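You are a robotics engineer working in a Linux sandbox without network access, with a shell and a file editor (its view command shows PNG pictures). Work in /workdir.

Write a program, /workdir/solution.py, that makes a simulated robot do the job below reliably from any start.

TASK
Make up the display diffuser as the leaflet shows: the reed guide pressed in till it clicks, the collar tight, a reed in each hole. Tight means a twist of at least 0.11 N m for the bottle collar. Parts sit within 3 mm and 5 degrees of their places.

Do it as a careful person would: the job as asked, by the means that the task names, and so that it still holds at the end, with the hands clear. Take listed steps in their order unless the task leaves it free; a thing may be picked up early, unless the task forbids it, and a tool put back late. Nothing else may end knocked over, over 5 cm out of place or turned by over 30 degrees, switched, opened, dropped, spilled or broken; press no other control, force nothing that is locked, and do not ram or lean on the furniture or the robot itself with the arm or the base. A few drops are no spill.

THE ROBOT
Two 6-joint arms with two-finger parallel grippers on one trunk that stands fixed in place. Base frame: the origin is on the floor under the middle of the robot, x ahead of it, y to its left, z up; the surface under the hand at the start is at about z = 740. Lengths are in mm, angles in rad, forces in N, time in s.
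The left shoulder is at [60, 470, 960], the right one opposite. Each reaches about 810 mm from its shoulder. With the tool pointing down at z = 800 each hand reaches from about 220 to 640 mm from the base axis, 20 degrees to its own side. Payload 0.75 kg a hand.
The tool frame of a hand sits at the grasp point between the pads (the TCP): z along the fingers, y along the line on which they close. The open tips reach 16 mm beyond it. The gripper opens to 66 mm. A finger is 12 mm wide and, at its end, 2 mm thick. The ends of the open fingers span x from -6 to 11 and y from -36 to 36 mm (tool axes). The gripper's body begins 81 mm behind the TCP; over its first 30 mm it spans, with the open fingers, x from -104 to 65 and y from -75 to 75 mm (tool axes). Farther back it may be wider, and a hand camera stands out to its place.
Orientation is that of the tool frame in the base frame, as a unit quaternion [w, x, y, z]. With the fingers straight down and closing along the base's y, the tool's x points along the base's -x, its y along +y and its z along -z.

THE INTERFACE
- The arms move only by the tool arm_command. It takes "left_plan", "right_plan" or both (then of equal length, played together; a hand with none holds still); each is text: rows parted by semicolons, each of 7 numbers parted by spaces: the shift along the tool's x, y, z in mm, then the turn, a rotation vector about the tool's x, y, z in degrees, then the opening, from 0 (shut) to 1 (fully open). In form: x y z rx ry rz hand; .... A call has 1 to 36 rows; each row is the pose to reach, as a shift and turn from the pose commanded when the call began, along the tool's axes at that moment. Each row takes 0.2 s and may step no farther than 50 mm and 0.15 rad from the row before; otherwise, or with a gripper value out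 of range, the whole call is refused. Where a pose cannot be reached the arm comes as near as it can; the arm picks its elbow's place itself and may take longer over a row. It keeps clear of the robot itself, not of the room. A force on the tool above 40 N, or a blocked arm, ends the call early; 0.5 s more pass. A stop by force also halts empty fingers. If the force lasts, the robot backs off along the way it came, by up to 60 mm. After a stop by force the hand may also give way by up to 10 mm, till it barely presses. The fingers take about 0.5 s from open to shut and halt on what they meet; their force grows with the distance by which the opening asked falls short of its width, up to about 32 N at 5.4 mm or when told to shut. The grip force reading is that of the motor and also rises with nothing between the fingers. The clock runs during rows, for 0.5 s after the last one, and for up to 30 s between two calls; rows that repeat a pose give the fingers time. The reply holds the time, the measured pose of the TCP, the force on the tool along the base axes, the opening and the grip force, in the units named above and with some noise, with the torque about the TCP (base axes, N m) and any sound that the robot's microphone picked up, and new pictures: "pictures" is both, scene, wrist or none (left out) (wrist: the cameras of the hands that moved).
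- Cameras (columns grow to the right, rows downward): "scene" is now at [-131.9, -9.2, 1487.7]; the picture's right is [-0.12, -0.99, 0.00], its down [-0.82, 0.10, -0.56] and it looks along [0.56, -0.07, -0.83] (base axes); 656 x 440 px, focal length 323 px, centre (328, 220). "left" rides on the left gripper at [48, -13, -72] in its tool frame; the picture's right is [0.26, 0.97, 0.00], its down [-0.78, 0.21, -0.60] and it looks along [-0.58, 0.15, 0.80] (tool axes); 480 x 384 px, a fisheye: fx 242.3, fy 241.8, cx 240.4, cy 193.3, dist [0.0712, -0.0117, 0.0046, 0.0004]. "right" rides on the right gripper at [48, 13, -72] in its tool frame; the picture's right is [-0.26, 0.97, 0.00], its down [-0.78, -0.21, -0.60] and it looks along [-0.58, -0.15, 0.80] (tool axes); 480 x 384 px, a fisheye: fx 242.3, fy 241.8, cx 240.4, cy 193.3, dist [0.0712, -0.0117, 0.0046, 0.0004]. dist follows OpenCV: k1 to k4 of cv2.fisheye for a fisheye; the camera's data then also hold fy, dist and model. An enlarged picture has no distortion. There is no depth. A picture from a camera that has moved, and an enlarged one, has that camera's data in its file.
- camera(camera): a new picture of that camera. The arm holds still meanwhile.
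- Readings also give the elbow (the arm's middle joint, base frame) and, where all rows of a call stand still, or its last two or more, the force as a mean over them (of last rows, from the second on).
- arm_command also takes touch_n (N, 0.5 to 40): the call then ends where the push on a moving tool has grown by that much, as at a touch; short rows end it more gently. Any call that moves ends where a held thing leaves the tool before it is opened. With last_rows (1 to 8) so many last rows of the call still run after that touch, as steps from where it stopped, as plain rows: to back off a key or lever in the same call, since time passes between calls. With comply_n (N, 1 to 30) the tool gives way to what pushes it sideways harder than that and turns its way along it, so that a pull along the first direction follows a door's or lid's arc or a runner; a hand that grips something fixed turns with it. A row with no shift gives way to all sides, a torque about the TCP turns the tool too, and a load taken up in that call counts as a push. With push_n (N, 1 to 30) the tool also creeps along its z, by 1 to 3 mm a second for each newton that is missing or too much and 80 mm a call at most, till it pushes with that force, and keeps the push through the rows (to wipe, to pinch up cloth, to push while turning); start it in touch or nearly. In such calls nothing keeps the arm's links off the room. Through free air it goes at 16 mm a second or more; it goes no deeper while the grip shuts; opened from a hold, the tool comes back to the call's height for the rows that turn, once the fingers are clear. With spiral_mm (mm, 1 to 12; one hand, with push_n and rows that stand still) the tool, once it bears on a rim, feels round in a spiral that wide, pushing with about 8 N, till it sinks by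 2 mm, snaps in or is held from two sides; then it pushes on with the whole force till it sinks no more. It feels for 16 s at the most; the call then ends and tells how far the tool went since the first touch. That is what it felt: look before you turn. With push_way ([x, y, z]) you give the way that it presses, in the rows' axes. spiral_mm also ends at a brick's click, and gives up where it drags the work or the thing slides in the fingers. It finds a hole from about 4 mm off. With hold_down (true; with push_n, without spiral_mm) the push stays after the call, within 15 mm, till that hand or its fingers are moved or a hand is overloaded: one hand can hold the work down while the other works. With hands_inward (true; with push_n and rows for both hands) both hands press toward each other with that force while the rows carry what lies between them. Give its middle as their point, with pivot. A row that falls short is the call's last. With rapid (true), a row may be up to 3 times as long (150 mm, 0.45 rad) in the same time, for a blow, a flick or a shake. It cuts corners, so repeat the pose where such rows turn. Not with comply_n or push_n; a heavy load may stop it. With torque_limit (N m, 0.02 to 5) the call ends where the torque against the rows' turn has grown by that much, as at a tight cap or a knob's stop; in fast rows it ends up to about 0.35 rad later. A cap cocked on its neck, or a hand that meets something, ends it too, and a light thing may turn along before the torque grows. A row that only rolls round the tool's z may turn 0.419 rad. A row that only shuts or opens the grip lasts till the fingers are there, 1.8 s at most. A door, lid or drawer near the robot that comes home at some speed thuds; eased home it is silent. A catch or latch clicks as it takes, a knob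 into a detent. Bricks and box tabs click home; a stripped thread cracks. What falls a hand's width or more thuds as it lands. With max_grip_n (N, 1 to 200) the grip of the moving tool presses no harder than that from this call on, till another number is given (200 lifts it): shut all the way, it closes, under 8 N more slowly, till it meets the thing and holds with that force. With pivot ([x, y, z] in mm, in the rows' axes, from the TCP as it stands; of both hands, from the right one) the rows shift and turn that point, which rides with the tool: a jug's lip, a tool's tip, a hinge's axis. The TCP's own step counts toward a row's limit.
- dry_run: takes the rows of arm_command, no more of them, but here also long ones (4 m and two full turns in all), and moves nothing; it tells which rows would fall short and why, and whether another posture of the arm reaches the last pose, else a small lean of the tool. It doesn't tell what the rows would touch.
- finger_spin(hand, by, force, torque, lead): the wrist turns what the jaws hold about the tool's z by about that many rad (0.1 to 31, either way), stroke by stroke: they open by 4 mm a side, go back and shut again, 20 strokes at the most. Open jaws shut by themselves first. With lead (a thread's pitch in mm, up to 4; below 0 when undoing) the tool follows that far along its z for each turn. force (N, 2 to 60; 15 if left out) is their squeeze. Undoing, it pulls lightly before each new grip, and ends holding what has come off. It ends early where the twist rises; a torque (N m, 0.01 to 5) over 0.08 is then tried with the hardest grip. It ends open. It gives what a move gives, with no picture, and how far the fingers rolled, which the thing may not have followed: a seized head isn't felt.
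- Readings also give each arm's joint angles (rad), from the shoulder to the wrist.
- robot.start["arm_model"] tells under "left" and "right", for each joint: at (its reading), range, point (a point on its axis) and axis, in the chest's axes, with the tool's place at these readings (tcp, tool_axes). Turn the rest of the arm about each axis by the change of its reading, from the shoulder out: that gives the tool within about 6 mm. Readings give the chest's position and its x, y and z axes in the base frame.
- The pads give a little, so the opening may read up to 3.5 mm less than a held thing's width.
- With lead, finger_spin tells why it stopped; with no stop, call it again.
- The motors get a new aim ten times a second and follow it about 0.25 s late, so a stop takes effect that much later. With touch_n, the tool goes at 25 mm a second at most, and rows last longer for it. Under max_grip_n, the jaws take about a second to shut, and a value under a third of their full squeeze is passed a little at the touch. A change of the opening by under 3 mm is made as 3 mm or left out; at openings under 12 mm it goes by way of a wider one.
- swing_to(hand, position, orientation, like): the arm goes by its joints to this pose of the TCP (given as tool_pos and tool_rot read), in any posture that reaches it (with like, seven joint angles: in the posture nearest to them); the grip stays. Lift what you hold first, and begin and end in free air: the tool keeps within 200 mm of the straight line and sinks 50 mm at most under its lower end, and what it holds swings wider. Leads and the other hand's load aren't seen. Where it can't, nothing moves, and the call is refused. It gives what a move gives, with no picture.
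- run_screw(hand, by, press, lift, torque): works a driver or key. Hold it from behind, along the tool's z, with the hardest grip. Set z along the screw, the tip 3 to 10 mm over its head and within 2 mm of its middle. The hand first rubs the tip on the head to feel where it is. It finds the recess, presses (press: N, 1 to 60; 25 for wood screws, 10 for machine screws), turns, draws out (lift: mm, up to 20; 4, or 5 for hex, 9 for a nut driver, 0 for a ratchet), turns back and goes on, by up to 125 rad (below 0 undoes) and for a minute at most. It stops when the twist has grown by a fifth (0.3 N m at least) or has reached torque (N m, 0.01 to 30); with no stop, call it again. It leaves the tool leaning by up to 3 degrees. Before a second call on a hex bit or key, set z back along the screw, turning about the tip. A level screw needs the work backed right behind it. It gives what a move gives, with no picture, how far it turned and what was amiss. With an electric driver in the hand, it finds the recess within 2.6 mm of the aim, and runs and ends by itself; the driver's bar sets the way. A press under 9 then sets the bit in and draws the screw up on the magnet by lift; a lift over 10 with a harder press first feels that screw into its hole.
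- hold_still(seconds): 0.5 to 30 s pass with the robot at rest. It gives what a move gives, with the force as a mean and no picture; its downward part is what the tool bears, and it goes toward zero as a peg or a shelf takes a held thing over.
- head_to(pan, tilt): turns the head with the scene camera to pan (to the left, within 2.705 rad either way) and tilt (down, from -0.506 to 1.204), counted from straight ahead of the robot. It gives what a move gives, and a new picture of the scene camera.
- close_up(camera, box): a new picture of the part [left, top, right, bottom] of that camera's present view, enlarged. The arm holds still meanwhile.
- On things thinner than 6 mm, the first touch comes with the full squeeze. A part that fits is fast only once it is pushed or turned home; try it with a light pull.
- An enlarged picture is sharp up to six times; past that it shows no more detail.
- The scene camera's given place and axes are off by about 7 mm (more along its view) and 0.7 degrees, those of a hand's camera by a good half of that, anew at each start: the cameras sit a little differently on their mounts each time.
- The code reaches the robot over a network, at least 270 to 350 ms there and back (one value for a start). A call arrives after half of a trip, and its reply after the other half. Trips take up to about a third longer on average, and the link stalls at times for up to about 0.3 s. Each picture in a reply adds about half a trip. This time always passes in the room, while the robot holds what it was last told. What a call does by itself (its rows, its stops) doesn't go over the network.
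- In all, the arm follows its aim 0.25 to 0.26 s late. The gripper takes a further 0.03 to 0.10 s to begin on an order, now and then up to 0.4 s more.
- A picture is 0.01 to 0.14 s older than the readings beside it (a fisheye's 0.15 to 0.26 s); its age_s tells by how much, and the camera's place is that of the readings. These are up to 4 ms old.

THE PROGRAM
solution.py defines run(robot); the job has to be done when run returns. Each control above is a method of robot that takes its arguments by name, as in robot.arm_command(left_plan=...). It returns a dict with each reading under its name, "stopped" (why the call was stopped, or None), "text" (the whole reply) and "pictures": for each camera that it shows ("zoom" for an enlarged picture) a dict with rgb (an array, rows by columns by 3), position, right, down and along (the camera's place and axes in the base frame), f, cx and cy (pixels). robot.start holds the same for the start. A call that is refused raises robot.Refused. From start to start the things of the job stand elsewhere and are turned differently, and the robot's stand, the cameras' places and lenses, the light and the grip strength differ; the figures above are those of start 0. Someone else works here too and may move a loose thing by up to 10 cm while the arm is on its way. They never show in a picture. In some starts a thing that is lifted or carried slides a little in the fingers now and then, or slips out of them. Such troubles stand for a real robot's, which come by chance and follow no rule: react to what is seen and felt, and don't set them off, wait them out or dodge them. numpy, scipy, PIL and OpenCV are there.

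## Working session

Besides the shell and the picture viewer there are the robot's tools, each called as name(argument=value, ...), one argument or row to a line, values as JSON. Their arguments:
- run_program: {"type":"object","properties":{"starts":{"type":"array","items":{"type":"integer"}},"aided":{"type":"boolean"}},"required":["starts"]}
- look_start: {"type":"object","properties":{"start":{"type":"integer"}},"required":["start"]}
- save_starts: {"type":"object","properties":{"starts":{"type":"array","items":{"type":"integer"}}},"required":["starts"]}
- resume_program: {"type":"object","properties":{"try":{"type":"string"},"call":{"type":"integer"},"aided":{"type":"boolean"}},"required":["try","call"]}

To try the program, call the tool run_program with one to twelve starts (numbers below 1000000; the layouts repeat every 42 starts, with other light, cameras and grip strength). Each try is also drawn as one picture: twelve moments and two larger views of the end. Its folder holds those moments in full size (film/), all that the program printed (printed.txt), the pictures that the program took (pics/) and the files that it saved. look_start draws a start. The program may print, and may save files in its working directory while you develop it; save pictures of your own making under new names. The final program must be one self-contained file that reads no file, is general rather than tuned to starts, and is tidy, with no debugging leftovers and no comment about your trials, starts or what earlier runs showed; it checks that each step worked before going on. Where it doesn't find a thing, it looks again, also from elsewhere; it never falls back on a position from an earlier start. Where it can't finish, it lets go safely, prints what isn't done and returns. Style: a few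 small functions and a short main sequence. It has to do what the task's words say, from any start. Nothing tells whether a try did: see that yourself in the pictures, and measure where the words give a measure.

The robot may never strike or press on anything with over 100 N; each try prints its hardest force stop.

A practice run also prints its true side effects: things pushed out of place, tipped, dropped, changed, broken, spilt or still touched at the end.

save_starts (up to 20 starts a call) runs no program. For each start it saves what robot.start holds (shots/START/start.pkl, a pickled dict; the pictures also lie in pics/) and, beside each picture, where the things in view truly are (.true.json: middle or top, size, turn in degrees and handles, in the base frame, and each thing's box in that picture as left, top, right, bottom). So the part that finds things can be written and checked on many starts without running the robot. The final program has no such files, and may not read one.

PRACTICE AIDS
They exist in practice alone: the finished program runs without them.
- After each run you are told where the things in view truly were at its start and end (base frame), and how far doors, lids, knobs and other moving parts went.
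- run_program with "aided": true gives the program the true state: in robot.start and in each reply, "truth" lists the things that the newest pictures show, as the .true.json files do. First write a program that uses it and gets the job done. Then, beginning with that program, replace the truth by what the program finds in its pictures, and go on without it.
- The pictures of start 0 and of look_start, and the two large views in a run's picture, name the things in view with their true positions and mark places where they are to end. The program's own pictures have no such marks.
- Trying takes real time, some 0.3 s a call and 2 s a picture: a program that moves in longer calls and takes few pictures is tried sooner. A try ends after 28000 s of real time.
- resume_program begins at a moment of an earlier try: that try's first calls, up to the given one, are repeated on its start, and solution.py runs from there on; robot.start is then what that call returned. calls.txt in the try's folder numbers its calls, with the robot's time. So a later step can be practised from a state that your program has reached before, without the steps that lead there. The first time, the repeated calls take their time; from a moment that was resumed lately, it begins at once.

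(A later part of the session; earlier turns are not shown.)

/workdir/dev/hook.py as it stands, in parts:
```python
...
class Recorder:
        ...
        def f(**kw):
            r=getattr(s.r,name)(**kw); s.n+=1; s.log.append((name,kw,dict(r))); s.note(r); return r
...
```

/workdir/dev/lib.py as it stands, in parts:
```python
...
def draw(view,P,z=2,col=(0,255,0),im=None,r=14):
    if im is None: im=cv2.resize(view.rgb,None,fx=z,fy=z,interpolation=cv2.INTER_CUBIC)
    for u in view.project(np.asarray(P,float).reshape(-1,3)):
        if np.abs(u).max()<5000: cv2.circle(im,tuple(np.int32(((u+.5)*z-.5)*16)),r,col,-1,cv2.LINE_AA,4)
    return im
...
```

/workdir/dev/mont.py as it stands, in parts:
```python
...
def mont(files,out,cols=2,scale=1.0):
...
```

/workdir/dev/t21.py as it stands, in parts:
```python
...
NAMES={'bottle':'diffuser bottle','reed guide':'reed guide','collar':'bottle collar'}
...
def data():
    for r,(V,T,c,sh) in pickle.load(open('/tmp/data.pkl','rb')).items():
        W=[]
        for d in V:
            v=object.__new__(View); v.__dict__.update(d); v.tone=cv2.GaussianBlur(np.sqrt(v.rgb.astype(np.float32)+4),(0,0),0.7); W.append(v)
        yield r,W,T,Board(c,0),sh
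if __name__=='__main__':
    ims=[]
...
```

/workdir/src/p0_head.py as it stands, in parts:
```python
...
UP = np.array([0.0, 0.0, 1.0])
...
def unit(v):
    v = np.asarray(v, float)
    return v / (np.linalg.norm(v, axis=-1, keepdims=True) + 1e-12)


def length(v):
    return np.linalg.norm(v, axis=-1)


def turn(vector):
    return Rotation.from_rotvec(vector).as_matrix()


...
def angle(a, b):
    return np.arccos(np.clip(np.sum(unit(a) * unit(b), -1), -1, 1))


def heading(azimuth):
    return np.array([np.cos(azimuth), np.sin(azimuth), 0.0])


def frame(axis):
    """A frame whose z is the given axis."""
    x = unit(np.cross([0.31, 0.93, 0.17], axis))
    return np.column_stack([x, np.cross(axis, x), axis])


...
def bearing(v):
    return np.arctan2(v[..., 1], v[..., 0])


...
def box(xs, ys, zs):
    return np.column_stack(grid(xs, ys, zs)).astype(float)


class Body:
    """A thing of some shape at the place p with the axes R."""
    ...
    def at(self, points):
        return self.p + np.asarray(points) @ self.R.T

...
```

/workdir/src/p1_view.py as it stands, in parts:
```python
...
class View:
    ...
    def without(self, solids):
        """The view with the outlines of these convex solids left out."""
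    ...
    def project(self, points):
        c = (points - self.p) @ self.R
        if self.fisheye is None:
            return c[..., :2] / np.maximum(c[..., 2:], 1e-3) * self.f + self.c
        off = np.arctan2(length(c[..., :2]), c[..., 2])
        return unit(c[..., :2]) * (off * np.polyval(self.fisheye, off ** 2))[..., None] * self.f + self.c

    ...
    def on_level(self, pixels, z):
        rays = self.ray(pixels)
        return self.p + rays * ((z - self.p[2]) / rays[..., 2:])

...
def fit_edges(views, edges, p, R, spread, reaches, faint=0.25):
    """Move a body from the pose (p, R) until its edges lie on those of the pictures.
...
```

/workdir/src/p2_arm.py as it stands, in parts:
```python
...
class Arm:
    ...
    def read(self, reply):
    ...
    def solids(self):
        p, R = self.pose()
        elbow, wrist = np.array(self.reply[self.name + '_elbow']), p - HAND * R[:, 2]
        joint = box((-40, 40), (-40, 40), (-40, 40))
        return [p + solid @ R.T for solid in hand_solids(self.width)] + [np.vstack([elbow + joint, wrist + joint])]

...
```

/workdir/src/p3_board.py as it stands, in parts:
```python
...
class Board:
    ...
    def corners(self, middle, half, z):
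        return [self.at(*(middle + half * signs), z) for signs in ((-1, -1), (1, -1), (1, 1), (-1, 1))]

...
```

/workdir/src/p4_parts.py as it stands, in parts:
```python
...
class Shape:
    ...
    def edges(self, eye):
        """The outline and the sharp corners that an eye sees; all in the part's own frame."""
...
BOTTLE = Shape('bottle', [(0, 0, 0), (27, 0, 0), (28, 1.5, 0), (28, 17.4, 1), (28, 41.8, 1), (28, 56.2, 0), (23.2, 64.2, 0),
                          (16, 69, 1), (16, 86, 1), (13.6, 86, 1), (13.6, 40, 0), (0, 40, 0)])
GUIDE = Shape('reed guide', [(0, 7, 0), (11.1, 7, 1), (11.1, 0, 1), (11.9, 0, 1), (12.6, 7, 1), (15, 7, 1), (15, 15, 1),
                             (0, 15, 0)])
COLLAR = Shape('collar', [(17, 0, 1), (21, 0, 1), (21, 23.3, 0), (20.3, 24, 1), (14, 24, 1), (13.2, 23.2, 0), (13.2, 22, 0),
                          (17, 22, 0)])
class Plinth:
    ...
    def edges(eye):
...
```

View /tmp/m.png

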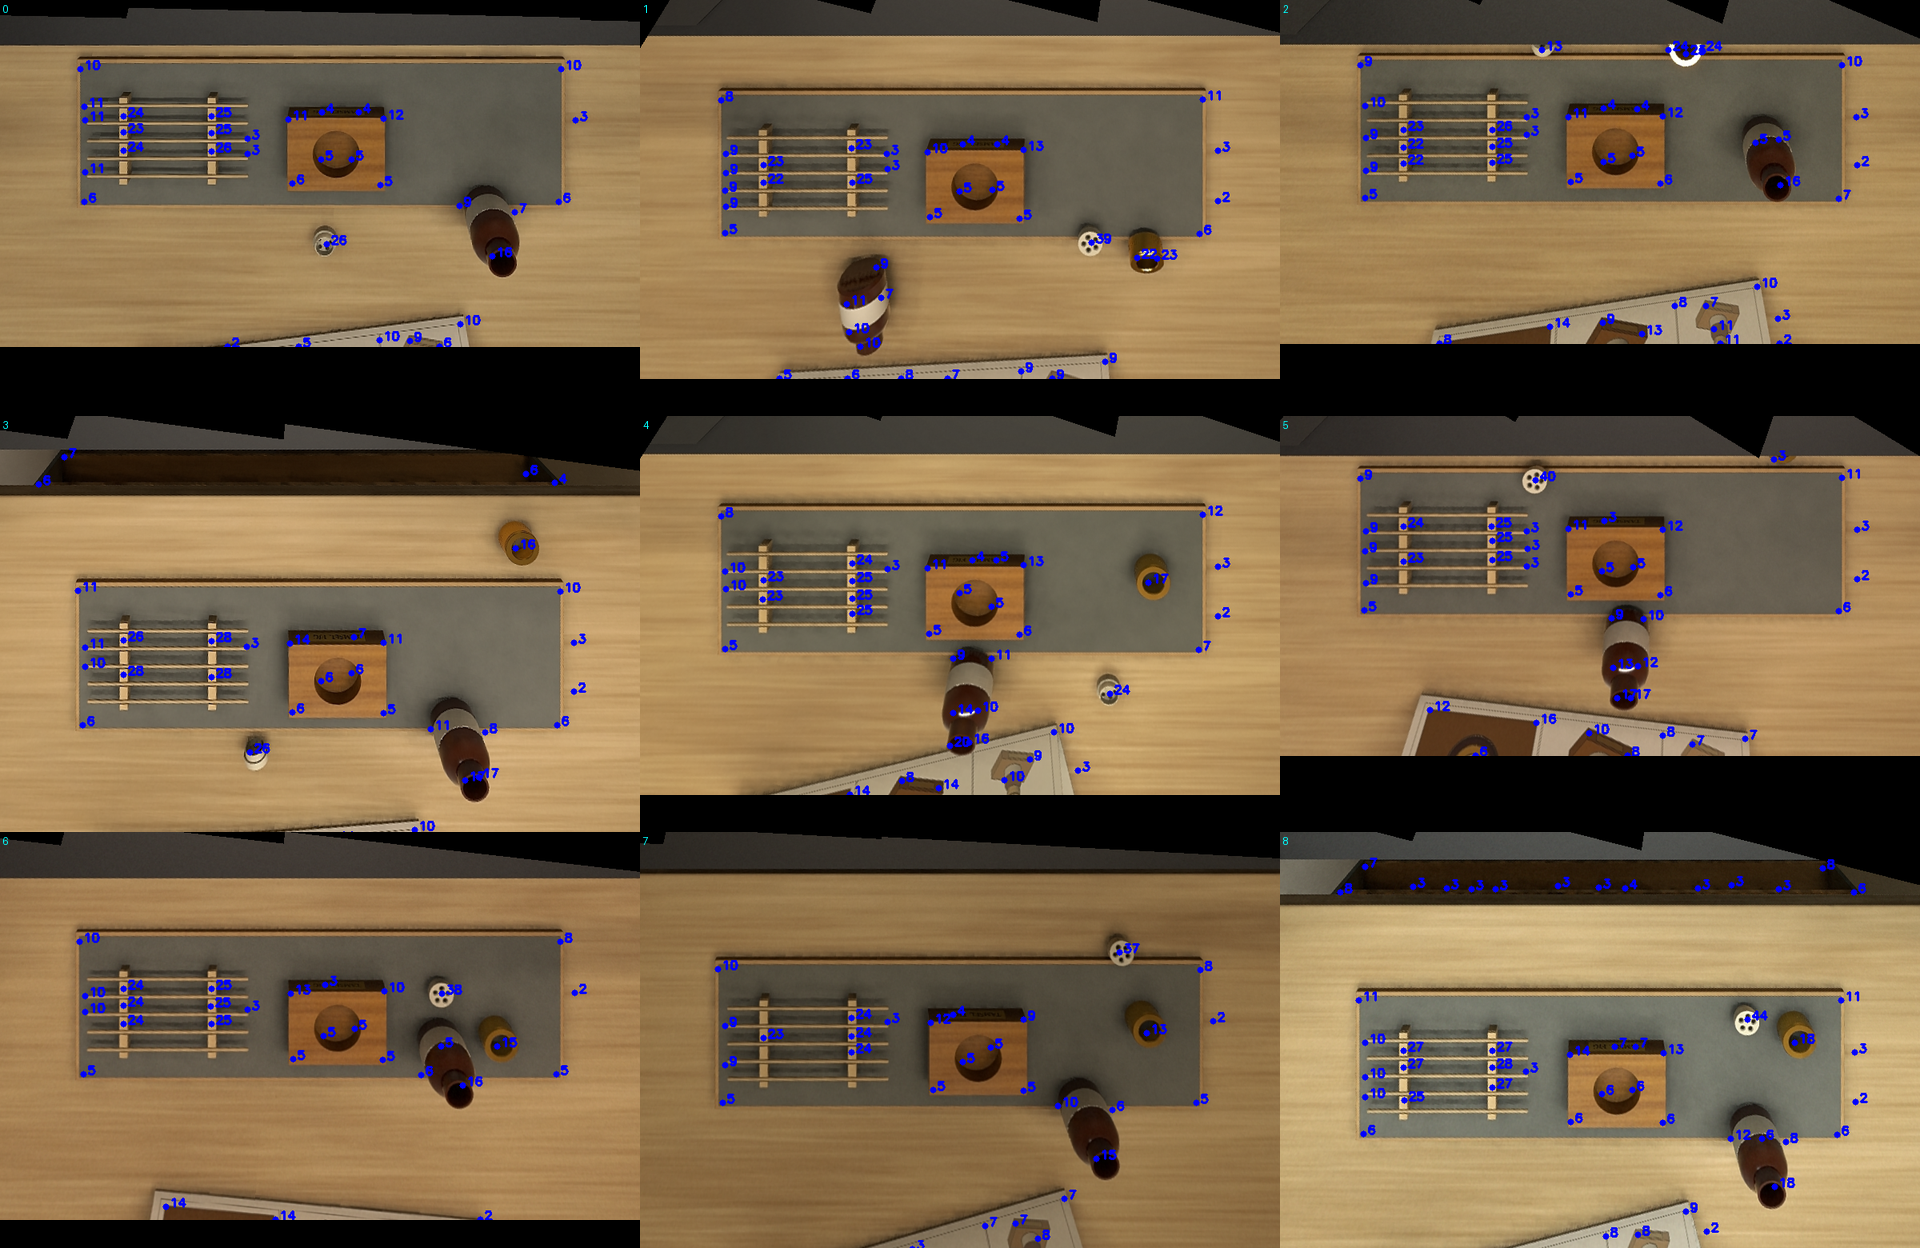

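```bash
cd /workdir; python3 - <<'E'
import re
s=open('src/p1_view.py').read()
s+='''

class Match:
    """Tells how well the edges of a picture bear out a body near a point, with so many mm of slack."""

    def __init__(self, view, point, slack):
        self.view = view
        scale = view.f[0] / length(point - view.p)
        blur = max(0.12 * scale, 0.5)
        tone = cv2.GaussianBlur(view.tone, (0, 0), blur)
        dx, dy = (cv2.Sobel(tone, -1, *order) * np.hypot(blur, 1) / 8 for order in ((1, 0), (0, 1)))
        xx, xy, yy = ((a * b).sum(2) for a, b in ((dx, dx), (dx, dy), (dy, dy)))
        self.maps = []
        for c, s in heading(np.arange(12) * np.pi / 12)[:, :2].tolist():
            across = np.abs(c * c * xx + 2 * c * s * xy + s * s * yy)
            strength = np.maximum(np.sqrt(across) - 2 * np.sqrt(np.abs(xx + yy - across)), 0)
            merit = strength / (strength + 0.15)
            spread = cv2.dilate(merit, cv2.getStructuringElement(cv2.MORPH_ELLIPSE, (2 * int(slack * scale) + 1,) * 2))
            near = cv2.blur(spread, (int(8 * scale) | 1,) * 2)
            self.maps.append(np.pad((spread - 0.5 * near - 0.2) * (view.hidden == 0), 1))
        self.maps = np.array(self.maps)

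    def merits(self, body, shifts):
        """The merit of the body at each of these shifts, summed over its edges."""
        points, tangents = body.shape.edges((self.view.p - body.p) @ body.R)
        pixels, normals = self.view.normals(body.at(points), tangents @ body.R.T)
        moves = self.view.project(body.p + shifts) - self.view.project(body.p)
        x, y = (np.clip(pixels[:, k] + moves[:, k, None] + 1.5, 0, self.view.size[k] + 1).astype(int) for k in (0, 1))
        return self.maps[np.rint(bearing(normals) * 12 / np.pi).astype(int) % 12, y, x].sum(1)


def search(views, bodies, shifts, slack, spread):
    """Try these poses of a body with these shifts, fit the best ones to the pictures, and give the very best."""
    rough, fine = ([Match(view, bodies[0].p, mm) for view in views] for mm in (slack, 0.3))
    merits = np.array([sum(match.merits(body, shifts) for match in rough) for body in bodies])
    reach = max(3, 1.5 * slack * max(view.f[0] / length(bodies[0].p - view.p) for view in views))
    found = []
    for k in np.argsort(-merits.max(1))[:10]:
        body = bodies[k]
        fit = fit_edges(views, body.shape.edges, body.p + shifts[merits[k].argmax()], body.R, spread, np.geomspace(reach, 2, 5))
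        body = Body(body.shape, fit.p, fit.R)
        body.merit = sum(match.merits(body, np.zeros((1, 3)))[0] for match in fine)
        body.support, body.count = fit.support, fit.count
        found.append(body)
    return max(found, key=lambda body: body.merit)
'''
open('src/p1_view.py','w').write(s)
s=open('src/p0_head.py').read()
s=s.replace("return np.array([np.cos(azimuth), np.sin(azimuth), 0.0])","return np.stack([np.cos(azimuth), np.sin(azimuth), 0.0 * azimuth], -1)")
open('src/p0_head.py','w').write(s)
E
cat > dev/t22.py <<'E'
from t21 import *
AX=[frame(np.cos(t)*UP+np.sin(t)*heading(a)) for t in np.radians(np.arange(0,181,15)) for a in np.linspace(0,2*np.pi,max(1,int(24*np.sin(t)+.5)),endpoint=False)]
def resting(view,S,point,rng,slack):
    u=view.project(point); bodies=[Body(S,view.on_level(u,745-(S.corners@R[2]).min()),R) for R in AX]
    s=np.arange(-rng,rng+.1,1.3*slack)
    return search([view],bodies,box(s,s,0),slack,[3,3,5,.1,.1,.1])
def ov(v,body,size=240,k=2.2):
    im=draw(v,body.at(body.shape.edges((v.p-body.p)@body.R)[0]),2,r=14); u=(v.project(body.p)+.5)*2; h=int(2*v.f[0]/length(body.p-v.p)*max(body.shape.radius,body.shape.height/2)*k*.8)
    return cv2.resize(cv2.getRectSubPix(im,(2*h,2*h),tuple(u)),(size,size),interpolation=cv2.INTER_AREA)
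if __name__=='__main__':
    ims=[]; rng=np.random.default_rng(0); mode=sys.argv[1]
    for r,V,T,b,sh in data():
        out=[]
        for S in (BOTTLE,GUIDE,COLLAR):
            c=np.array(T[NAMES[S.name]]['centre'])+sh; t=time.time()
            if mode=='wrist':
                v=[v for v in V if v.kind==S.name and v.cam!='scene'][0]; v=v.without(v.solids[:2]); body=resting(v,S,c+np.r_[rng.uniform(-4,4,2),0],8,S.radius/14)
            else:
                v=min([v for v in V if v.kind=='tile'],key=lambda v:length(v.project(c)-v.size/2)); body=resting(v,S,c+np.r_[rng.uniform(-6,6,2),0],S.height/2+8,S.radius/12)
            d=body.p-c; out.append('%s %4.1f %4.1f t%3.0f/%3d m%3.0f s%.2f'%(S.name[-5:],length(d[:2]),d[2],np.degrees(angle(body.axis,UP)),T[NAMES[S.name]]['tilt'],body.merit,body.support)); ims.append(ov(v,body,200))
        print(r[9:].rjust(2),' | '.join(out),'%.1fs'%(time.time()-t))
    mont(ims,'/tmp/m.png',9,1)
E
cd dev; python3 t22.py wrist
```

```text
 8 ottle  1.6 -1.1 t  0/  0 m 71 s0.74 | guide  0.8  0.2 t180/180 m 78 s0.83 | ollar  4.1  0.7 t 17/  0 m  3 s0.09 0.4s
 5 ottle  0.2  0.8 t 90/ 90 m 55 s0.74 | guide  2.9 10.3 t147/  0 m 24 s0.21 | ollar  1.1  1.3 t 23/ 23 m 69 s0.78 0.4s
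10 ottle  1.2  0.2 t  1/  0 m 60 s0.72 | guide  1.9  4.5 t132/ 71 m 11 s0.25 | ollar  1.0  1.3 t 16/ 15 m 75 s0.79 0.4s
14 ottle  6.3 -10.5 t  2/  0 m 22 s0.36 | guide  0.6  1.8 t 90/ 90 m 79 s0.73 | ollar  2.4  0.5 t  0/  0 m 90 s0.77 0.4s
 9 ottle  1.0  1.4 t 13/ 13 m 77 s0.82 | guide  0.7  2.0 t180/180 m 78 s0.81 | ollar  0.8  0.6 t  0/  0 m 83 s0.76 0.4s
 7 ottle  0.3  1.6 t 15/ 15 m 80 s0.83 | guide  3.1  5.7 t147/  0 m 25 s0.20 | ollar  2.1  0.8 t  1/  0 m 75 s0.65 0.4s
 0 ottle  0.8  1.2 t  0/  0 m 71 s0.78 | guide  1.5  6.1 t146/  0 m 22 s0.21 | ollar  1.2  2.1 t  1/  0 m 86 s0.81 0.4s
 1 ottle  0.2  0.6 t  0/  0 m 62 s0.71 | guide  2.5  7.5 t146/  5 m 22 s0.27 | ollar  1.1  0.0 t  3/  0 m 69 s0.66 0.4s
 2 ottle  3.3 -2.4 t  0/  0 m 66 s0.73 | guide  2.7 -0.3 t135/  0 m 17 s0.23 | ollar  1.8 -0.8 t  1/  0 m 86 s0.76 0.4s
 3 ottle  1.2  0.9 t  0/  0 m 62 s0.72 | guide  4.1  3.6 t150/  0 m 26 s0.24 | ollar  2.4  0.6 t 20/ 18 m 80 s0.81 0.4s
 4 ottle  3.6 -3.7 t  1/  0 m 59 s0.72 | guide  4.4  6.4 t136/  5 m 24 s0.18 | ollar  2.4 -1.2 t  1/  0 m 82 s0.74 0.4s
 6 ottle  0.6  0.6 t 15/ 15 m 80 s0.80 | guide  2.4  3.6 t147/  0 m 23 s0.21 | ollar  0.2  0.7 t  0/  0 m 89 s0.78 0.4s
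11 ottle  0.5  1.3 t  0/  0 m 63 s0.67 | guide  1.7  6.1 t137/  0 m 27 s0.21 | ollar  1.0  0.9 t  7/  0 m 83 s0.59 0.4s
12 ottle  0.4 -0.1 t 14/ 14 m 84 s0.82 | guide  2.0  7.7 t144/  0 m 31 s0.25 | ollar  0.7  0.9 t  1/  0 m 86 s0.80 0.4s
13 ottle  0.9  1.1 t  1/  0 m 61 s0.62 | guide  1.0  1.3 t  0/  0 m 40 s0.87 | ollar  1.5  1.9 t  1/  0 m 86 s0.77 0.4s
15 ottle  0.6  0.5 t 15/ 15 m 87 s0.79 | guide  2.0  9.0 t140/  0 m 21 s0.18 | ollar  1.2  4.6 t  1/  0 m 30 s0.36 0.4s
16 ottle  0.7  1.3 t 16/ 16 m 83 s0.80 | guide  1.6  5.5 t135/  0 m 27 s0.23 | ollar  0.3  1.2 t  1/  0 m 83 s0.82 0.4s
18 ottle  0.5  1.7 t  0/  0 m 75 s0.77 | guide  1.7  8.1 t150/  0 m 23 s0.24 | ollar  0.8  1.5 t 24/ 24 m 80 s0.83 0.4s
```

View /tmp/m.png

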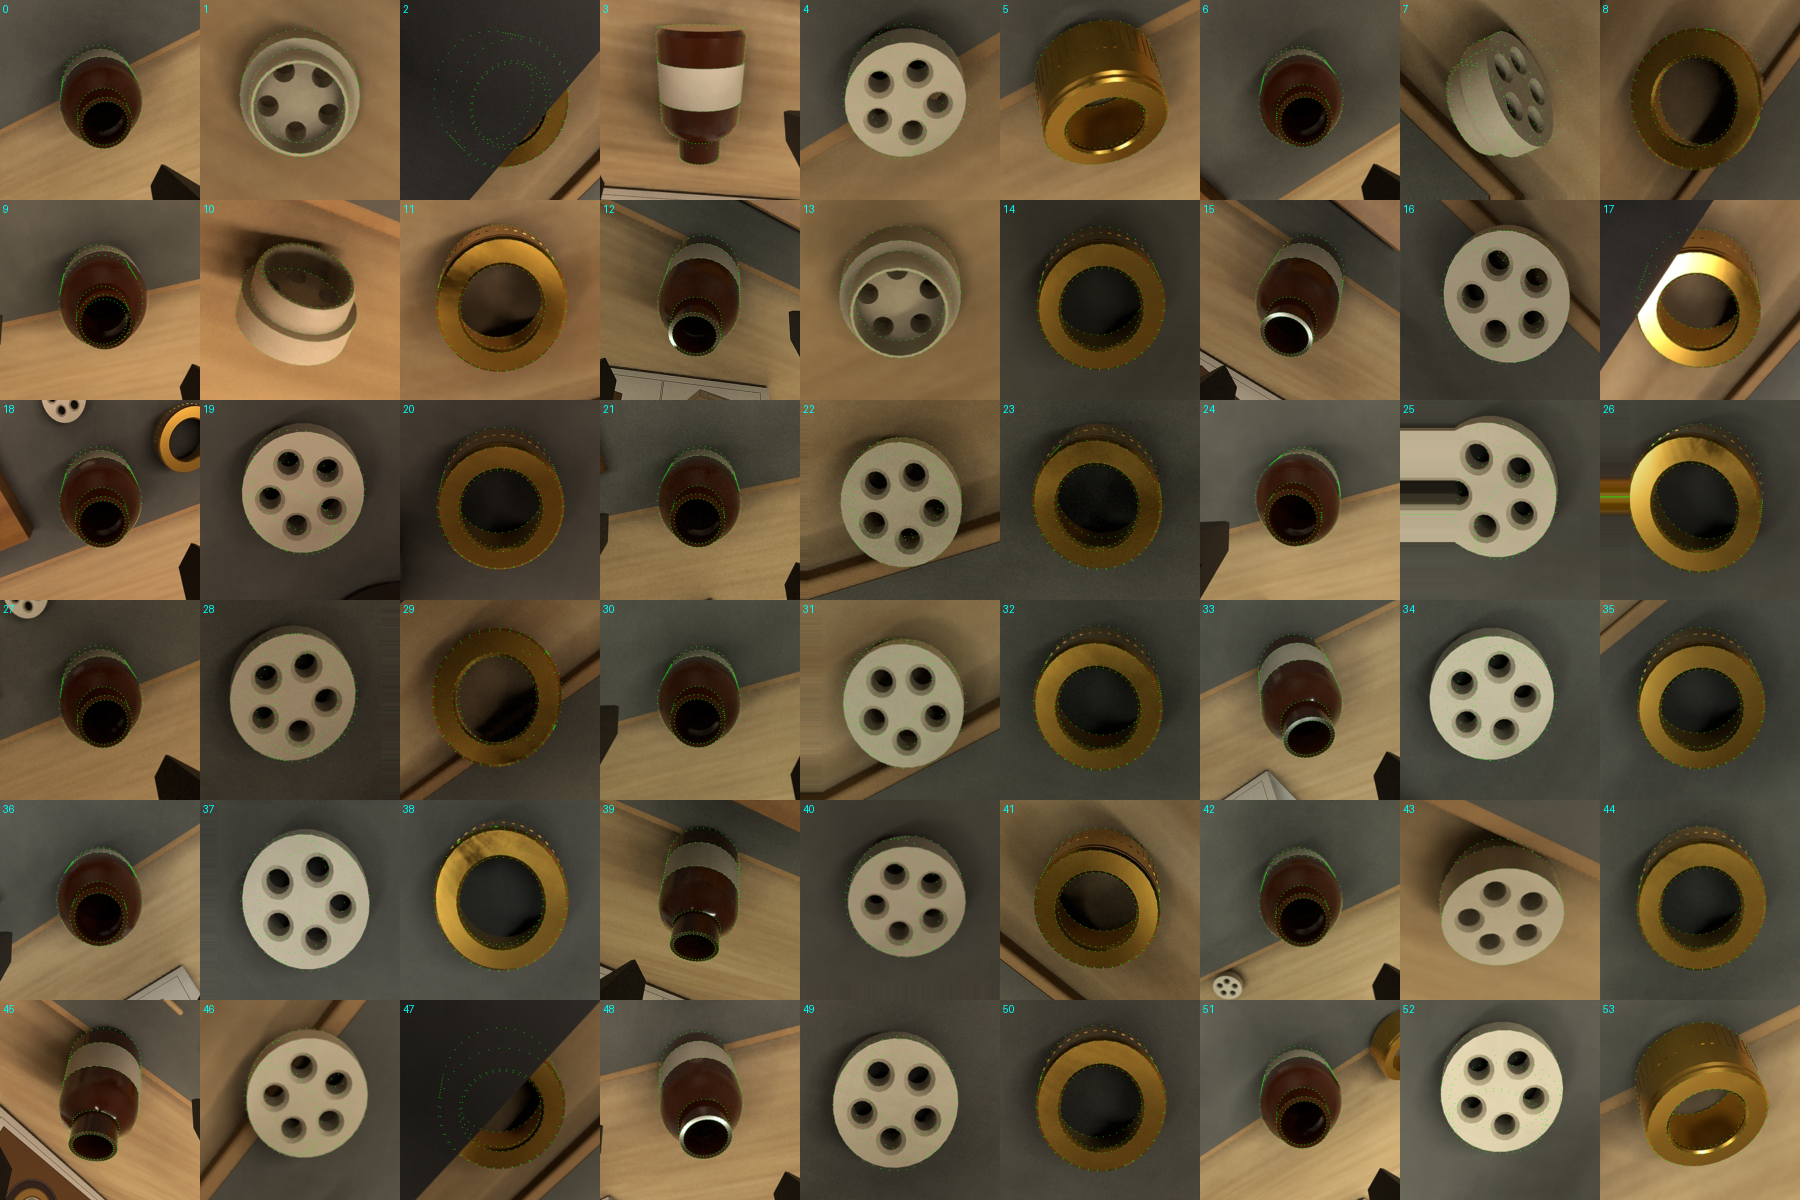

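```bash
cd /workdir; python3 - <<'E'
s=open('src/p1_view.py').read()
i=s.index('    def merits(self, body, shifts):')
s=s[:i]+'''    def merits(self, body, shifts):
        """The merit of the body at each of these shifts."""
        points, tangents = body.shape.edges((self.view.p - body.p) @ body.R)
        pixels, normals = self.view.normals(body.at(points), tangents @ body.R.T)
        moves = self.view.project(body.p + shifts) - self.view.project(body.p)
        x, y = (np.clip(pixels[:, k] + moves[:, k, None] + 1.5, 0, self.view.size[k] + 1).astype(int) for k in (0, 1))
        return self.maps[np.rint(bearing(normals) * 12 / np.pi).astype(int) % 12, y, x].sum(1) / np.sqrt(len(points))


def search(views, bodies, shifts, slack, spread, tries):
    """Try these poses of a body with these shifts, fit the most promising to the pictures, and give the best."""
    rough, fine = ([Match(view, bodies[0].p, mm) for view in views] for mm in (slack, 0.3))
    merits = np.array([sum(match.merits(body, shifts) for match in rough) for body in bodies])
    reach = max(3, 1.3 * slack * max(view.f[0] / length(bodies[0].p - view.p) for view in views))
    promise, axes, found = merits.max(1), np.array([body.axis for body in bodies]), []
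    for _ in range(min(tries, len(bodies))):
        k = promise.argmax()
        promise -= 0.6 * (angle(axes, axes[k]) < 0.5)
        promise[k], body = -np.inf, bodies[k]
        fit = fit_edges(views, body.shape.edges, body.p + shifts[merits[k].argmax()], body.R, spread, np.geomspace(reach, 2, 5))
        body = Body(body.shape, fit.p, fit.R)
        body.merit = sum(match.merits(body, np.zeros((1, 3)))[0] for match in fine)
        body.support, body.count = fit.support, fit.count
        found.append(body)
    return max(found, key=lambda body: body.merit)


def search_near(views, body, far, tilt):
    """Find a body again, within so many mm and rad of where it is thought to be."""
    sight, steps = frame(unit(body.p - views[-1].p)), np.arange(-far, far + 0.1, 1.0)
    bodies = [Body(body.shape, body.p + depth * far * sight[:, 2], turn(tilt * body.R @ [a, b, 0]) @ body.R)
              for a, b, depth in box((0, -1, 1), (0, -1, 1), (0, -0.6, 0.6))]
    shifts = box(steps, steps, steps[::2] / 2 if len(views) > 1 else 0) @ sight.T
    return search(views, bodies, shifts, 0.8, [2, 2, 2, 0.05, 0.05, 0.05], 5)
'''
open('src/p1_view.py','w').write(s)
s=open('dev/t22.py').read()
s=s.replace("def resting(view,S,point,rng,slack):","def resting(view,S,point,rng,slack,b):").replace("745-(S","(749 if np.all(np.abs(point-b.centre)[:2]<[95,310]) else 740)-(S").replace("[3,3,5,.1,.1,.1])","[3,3,5,.1,.1,.1],12)")
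s=s.replace("8,S.radius/14)","8,S.radius/14,b); body=search_near([v],body,4,.08)").replace("S.radius/12)","S.radius/12,b)").replace("m%3.0f","m%4.1f")
open('dev/t22.py','w').write(s)
E
cd dev; python3 t22.py wrist;  python3 t22.py tile
```

```text
 8 ottle  1.6 -1.0 t  0/  0 m 5.0 s0.76 | guide  0.8  0.2 t180/180 m 5.6 s0.83 | ollar  3.1  0.3 t 10/  0 m 0.3 s0.15 0.6s
 5 ottle  0.2  0.8 t 90/ 90 m 4.5 s0.74 | guide  1.4  1.9 t  0/  0 m 4.8 s0.97 | ollar  1.1  1.3 t 23/ 23 m 5.4 s0.78 0.6s
10 ottle  1.2  0.4 t  1/  0 m 4.3 s0.71 | guide  0.7  1.1 t 71/ 71 m 4.4 s0.85 | ollar  0.9  1.2 t 16/ 15 m 5.5 s0.77 0.6s
14 ottle  2.3  2.5 t  1/  0 m 4.9 s0.74 | guide  0.6  1.7 t 90/ 90 m 6.0 s0.74 | ollar  2.4  0.5 t  0/  0 m 6.5 s0.77 0.6s
 9 ottle  1.0  1.4 t 13/ 13 m 5.5 s0.83 | guide  0.7  2.0 t180/180 m 5.8 s0.83 | ollar  0.9  0.7 t  0/  0 m 6.1 s0.79 0.6s
 7 ottle  0.3  1.6 t 15/ 15 m 5.8 s0.83 | guide  1.3  1.4 t  0/  0 m 4.7 s0.97 | ollar  2.1  0.5 t  0/  0 m 5.2 s0.65 0.6s
 0 ottle  6.0 -6.8 t155/  0 m 2.4 s0.52 | guide  1.1  1.9 t  0/  0 m 4.8 s1.00 | ollar  1.2  2.1 t  1/  0 m 6.2 s0.80 0.6s
 1 ottle  0.2  0.6 t  0/  0 m 4.4 s0.71 | guide  0.3  0.9 t  5/  5 m 4.6 s0.98 | ollar  0.4  0.6 t  1/  0 m 5.6 s0.72 0.6s
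 2 ottle  3.7 -2.8 t  1/  0 m 4.5 s0.72 | guide  2.7 -6.6 t 18/  0 m 3.3 s0.69 | ollar  1.8 -0.8 t  1/  0 m 6.3 s0.77 0.6s
 3 ottle  0.8  1.1 t  0/  0 m 4.4 s0.73 | guide  2.1  1.7 t  0/  0 m 4.6 s0.98 | ollar  1.9  0.3 t 21/ 18 m 5.8 s0.75 0.6s
 4 ottle  3.5 -3.5 t  1/  0 m 4.3 s0.73 | guide  1.7  0.1 t  5/  5 m 4.6 s0.98 | ollar  2.4 -1.1 t  1/  0 m 5.9 s0.73 0.6s
 6 ottle  0.6  0.6 t 15/ 15 m 5.7 s0.80 | guide  0.6  1.8 t  0/  0 m 4.8 s0.97 | ollar  0.2  0.6 t  0/  0 m 6.3 s0.74 0.6s
11 ottle  0.5  1.4 t  0/  0 m 4.5 s0.67 | guide  0.6  1.8 t  0/  0 m 4.7 s0.95 | ollar  0.6  1.3 t  1/  0 m 6.2 s0.78 0.5s
12 ottle  0.4 -0.1 t 14/ 14 m 6.0 s0.82 | guide  1.3  1.9 t  0/  0 m 4.7 s0.97 | ollar  0.7  0.4 t  0/  0 m 6.1 s0.77 0.5s
13 ottle  0.7  0.7 t  0/  0 m 4.7 s0.70 | guide  1.0  1.2 t  0/  0 m 4.5 s0.87 | ollar  1.3  1.7 t  0/  0 m 6.2 s0.79 0.6s
15 ottle  0.6  0.5 t 15/ 15 m 6.1 s0.80 | guide  1.9  3.2 t  0/  0 m 4.6 s0.98 | ollar  3.2  1.4 t  3/  0 m 2.1 s0.28 0.6s
16 ottle  0.7  1.3 t 16/ 16 m 5.9 s0.80 | guide  0.4  2.0 t  0/  0 m 4.6 s1.00 | ollar  0.4  1.2 t  1/  0 m 6.0 s0.76 0.6s
18 ottle  0.5  1.6 t  0/  0 m 5.2 s0.76 | guide  0.8  2.2 t  0/  0 m 4.7 s0.97 | ollar  0.8  1.5 t 24/ 24 m 6.0 s0.83 0.6s
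 8 ottle  4.2 -4.2 t  0/  0 m 5.3 s0.91 | guide  0.1 -0.4 t177/180 m 3.6 s0.84 | ollar 17.8 12.0 t 65/  0 m 2.9 s0.68 0.4s
 5 ottle  0.2  0.4 t 91/ 90 m 4.1 s0.79 | guide  0.5  0.5 t  1/  0 m 2.6 s0.83 | ollar  1.0  2.1 t 24/ 23 m 3.7 s0.75 0.4s
10 ottle  3.9 -4.5 t  0/  0 m 4.8 s0.88 | guide  0.8 -2.7 t 31/ 71 m 2.4 s0.76 | ollar  1.9 -1.7 t 21/ 15 m 2.2 s0.46 0.4s
14 ottle  5.5 -5.0 t  0/  0 m 4.7 s0.88 | guide  1.5  2.3 t 90/ 90 m 4.6 s0.83 | ollar  1.8 -1.1 t  1/  0 m 4.1 s0.86 0.4s
 9 ottle  4.7 -6.1 t 16/ 13 m 4.1 s0.67 | guide  2.1 -1.8 t178/180 m 3.1 s0.76 | ollar  2.7 -2.8 t  0/  0 m 5.4 s0.88 0.4s
 7 ottle  1.7  0.3 t 21/ 15 m 3.8 s0.56 | guide  0.7  2.5 t  1/  0 m 3.8 s0.96 | ollar 25.7 12.5 t 63/  0 m 1.9 s0.91 0.4s
 0 ottle  5.6 -6.3 t  1/  0 m 5.2 s0.77 | guide  1.9  8.7 t 45/  0 m 3.6 s0.77 | ollar  3.1 -2.9 t  1/  0 m 4.5 s0.82 0.4s
 1 ottle  7.7 -7.7 t  1/  0 m 4.3 s0.77 | guide  0.9  6.2 t 41/  5 m 2.9 s0.94 | ollar  4.5 -4.3 t  1/  0 m 4.7 s0.85 0.4s
 2 ottle  5.1 -4.5 t  1/  0 m 4.7 s0.87 | guide  1.0  0.1 t  1/  0 m 3.7 s0.88 | ollar  0.8  0.1 t  1/  0 m 5.0 s0.88 0.4s
 3 ottle  5.4 -5.9 t  0/  0 m 5.4 s0.88 | guide  0.1  1.3 t  1/  0 m 3.4 s0.95 | ollar  1.4 -3.0 t 16/ 18 m 3.3 s0.59 0.4s
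 4 ottle  4.4 -3.8 t  1/  0 m 4.9 s0.86 | guide  1.2  0.1 t  5/  5 m 2.9 s0.89 | ollar  1.8 -0.9 t  1/  0 m 4.7 s0.87 0.4s
 6 ottle  5.9 -6.9 t 17/ 15 m 4.1 s0.63 | guide  0.5  6.6 t 46/  0 m 3.0 s0.59 | ollar  2.8 -3.5 t  0/  0 m 5.1 s0.86 0.4s
11 ottle  7.8 -9.3 t  0/  0 m 5.2 s0.82 | guide  0.8  2.5 t  2/  0 m 3.5 s0.92 | ollar  1.2 -0.9 t  1/  0 m 5.5 s0.84 0.4s
12 ottle  9.5 -9.7 t 14/ 14 m 4.6 s0.75 | guide  0.9  5.2 t 41/  0 m 2.5 s0.83 | ollar  1.2 -0.4 t  1/  0 m 5.3 s0.85 0.4s
13 ottle  7.6 -7.8 t  0/  0 m 4.7 s0.83 | guide  1.9  8.4 t144/  0 m 2.1 s0.44 | ollar  0.4  1.2 t  1/  0 m 5.0 s0.91 0.4s
15 ottle  0.4 -0.4 t 20/ 15 m 4.1 s0.59 | guide  1.3 -1.4 t  2/  0 m 3.6 s0.95 | ollar 23.4 11.4 t118/  0 m 1.5 s0.50 0.4s
16 ottle  2.9  1.8 t 20/ 16 m 4.3 s0.61 | guide  0.8  5.7 t 49/  0 m 2.8 s0.64 | ollar  1.3 -0.9 t  1/  0 m 5.0 s0.79 0.4s
18 ottle  1.8 -1.7 t  3/  0 m 4.3 s0.57 | guide  0.7  2.2 t  2/  0 m 3.6 s0.94 | ollar  0.9  1.6 t 25/ 24 m 3.5 s0.77 0.4s
```

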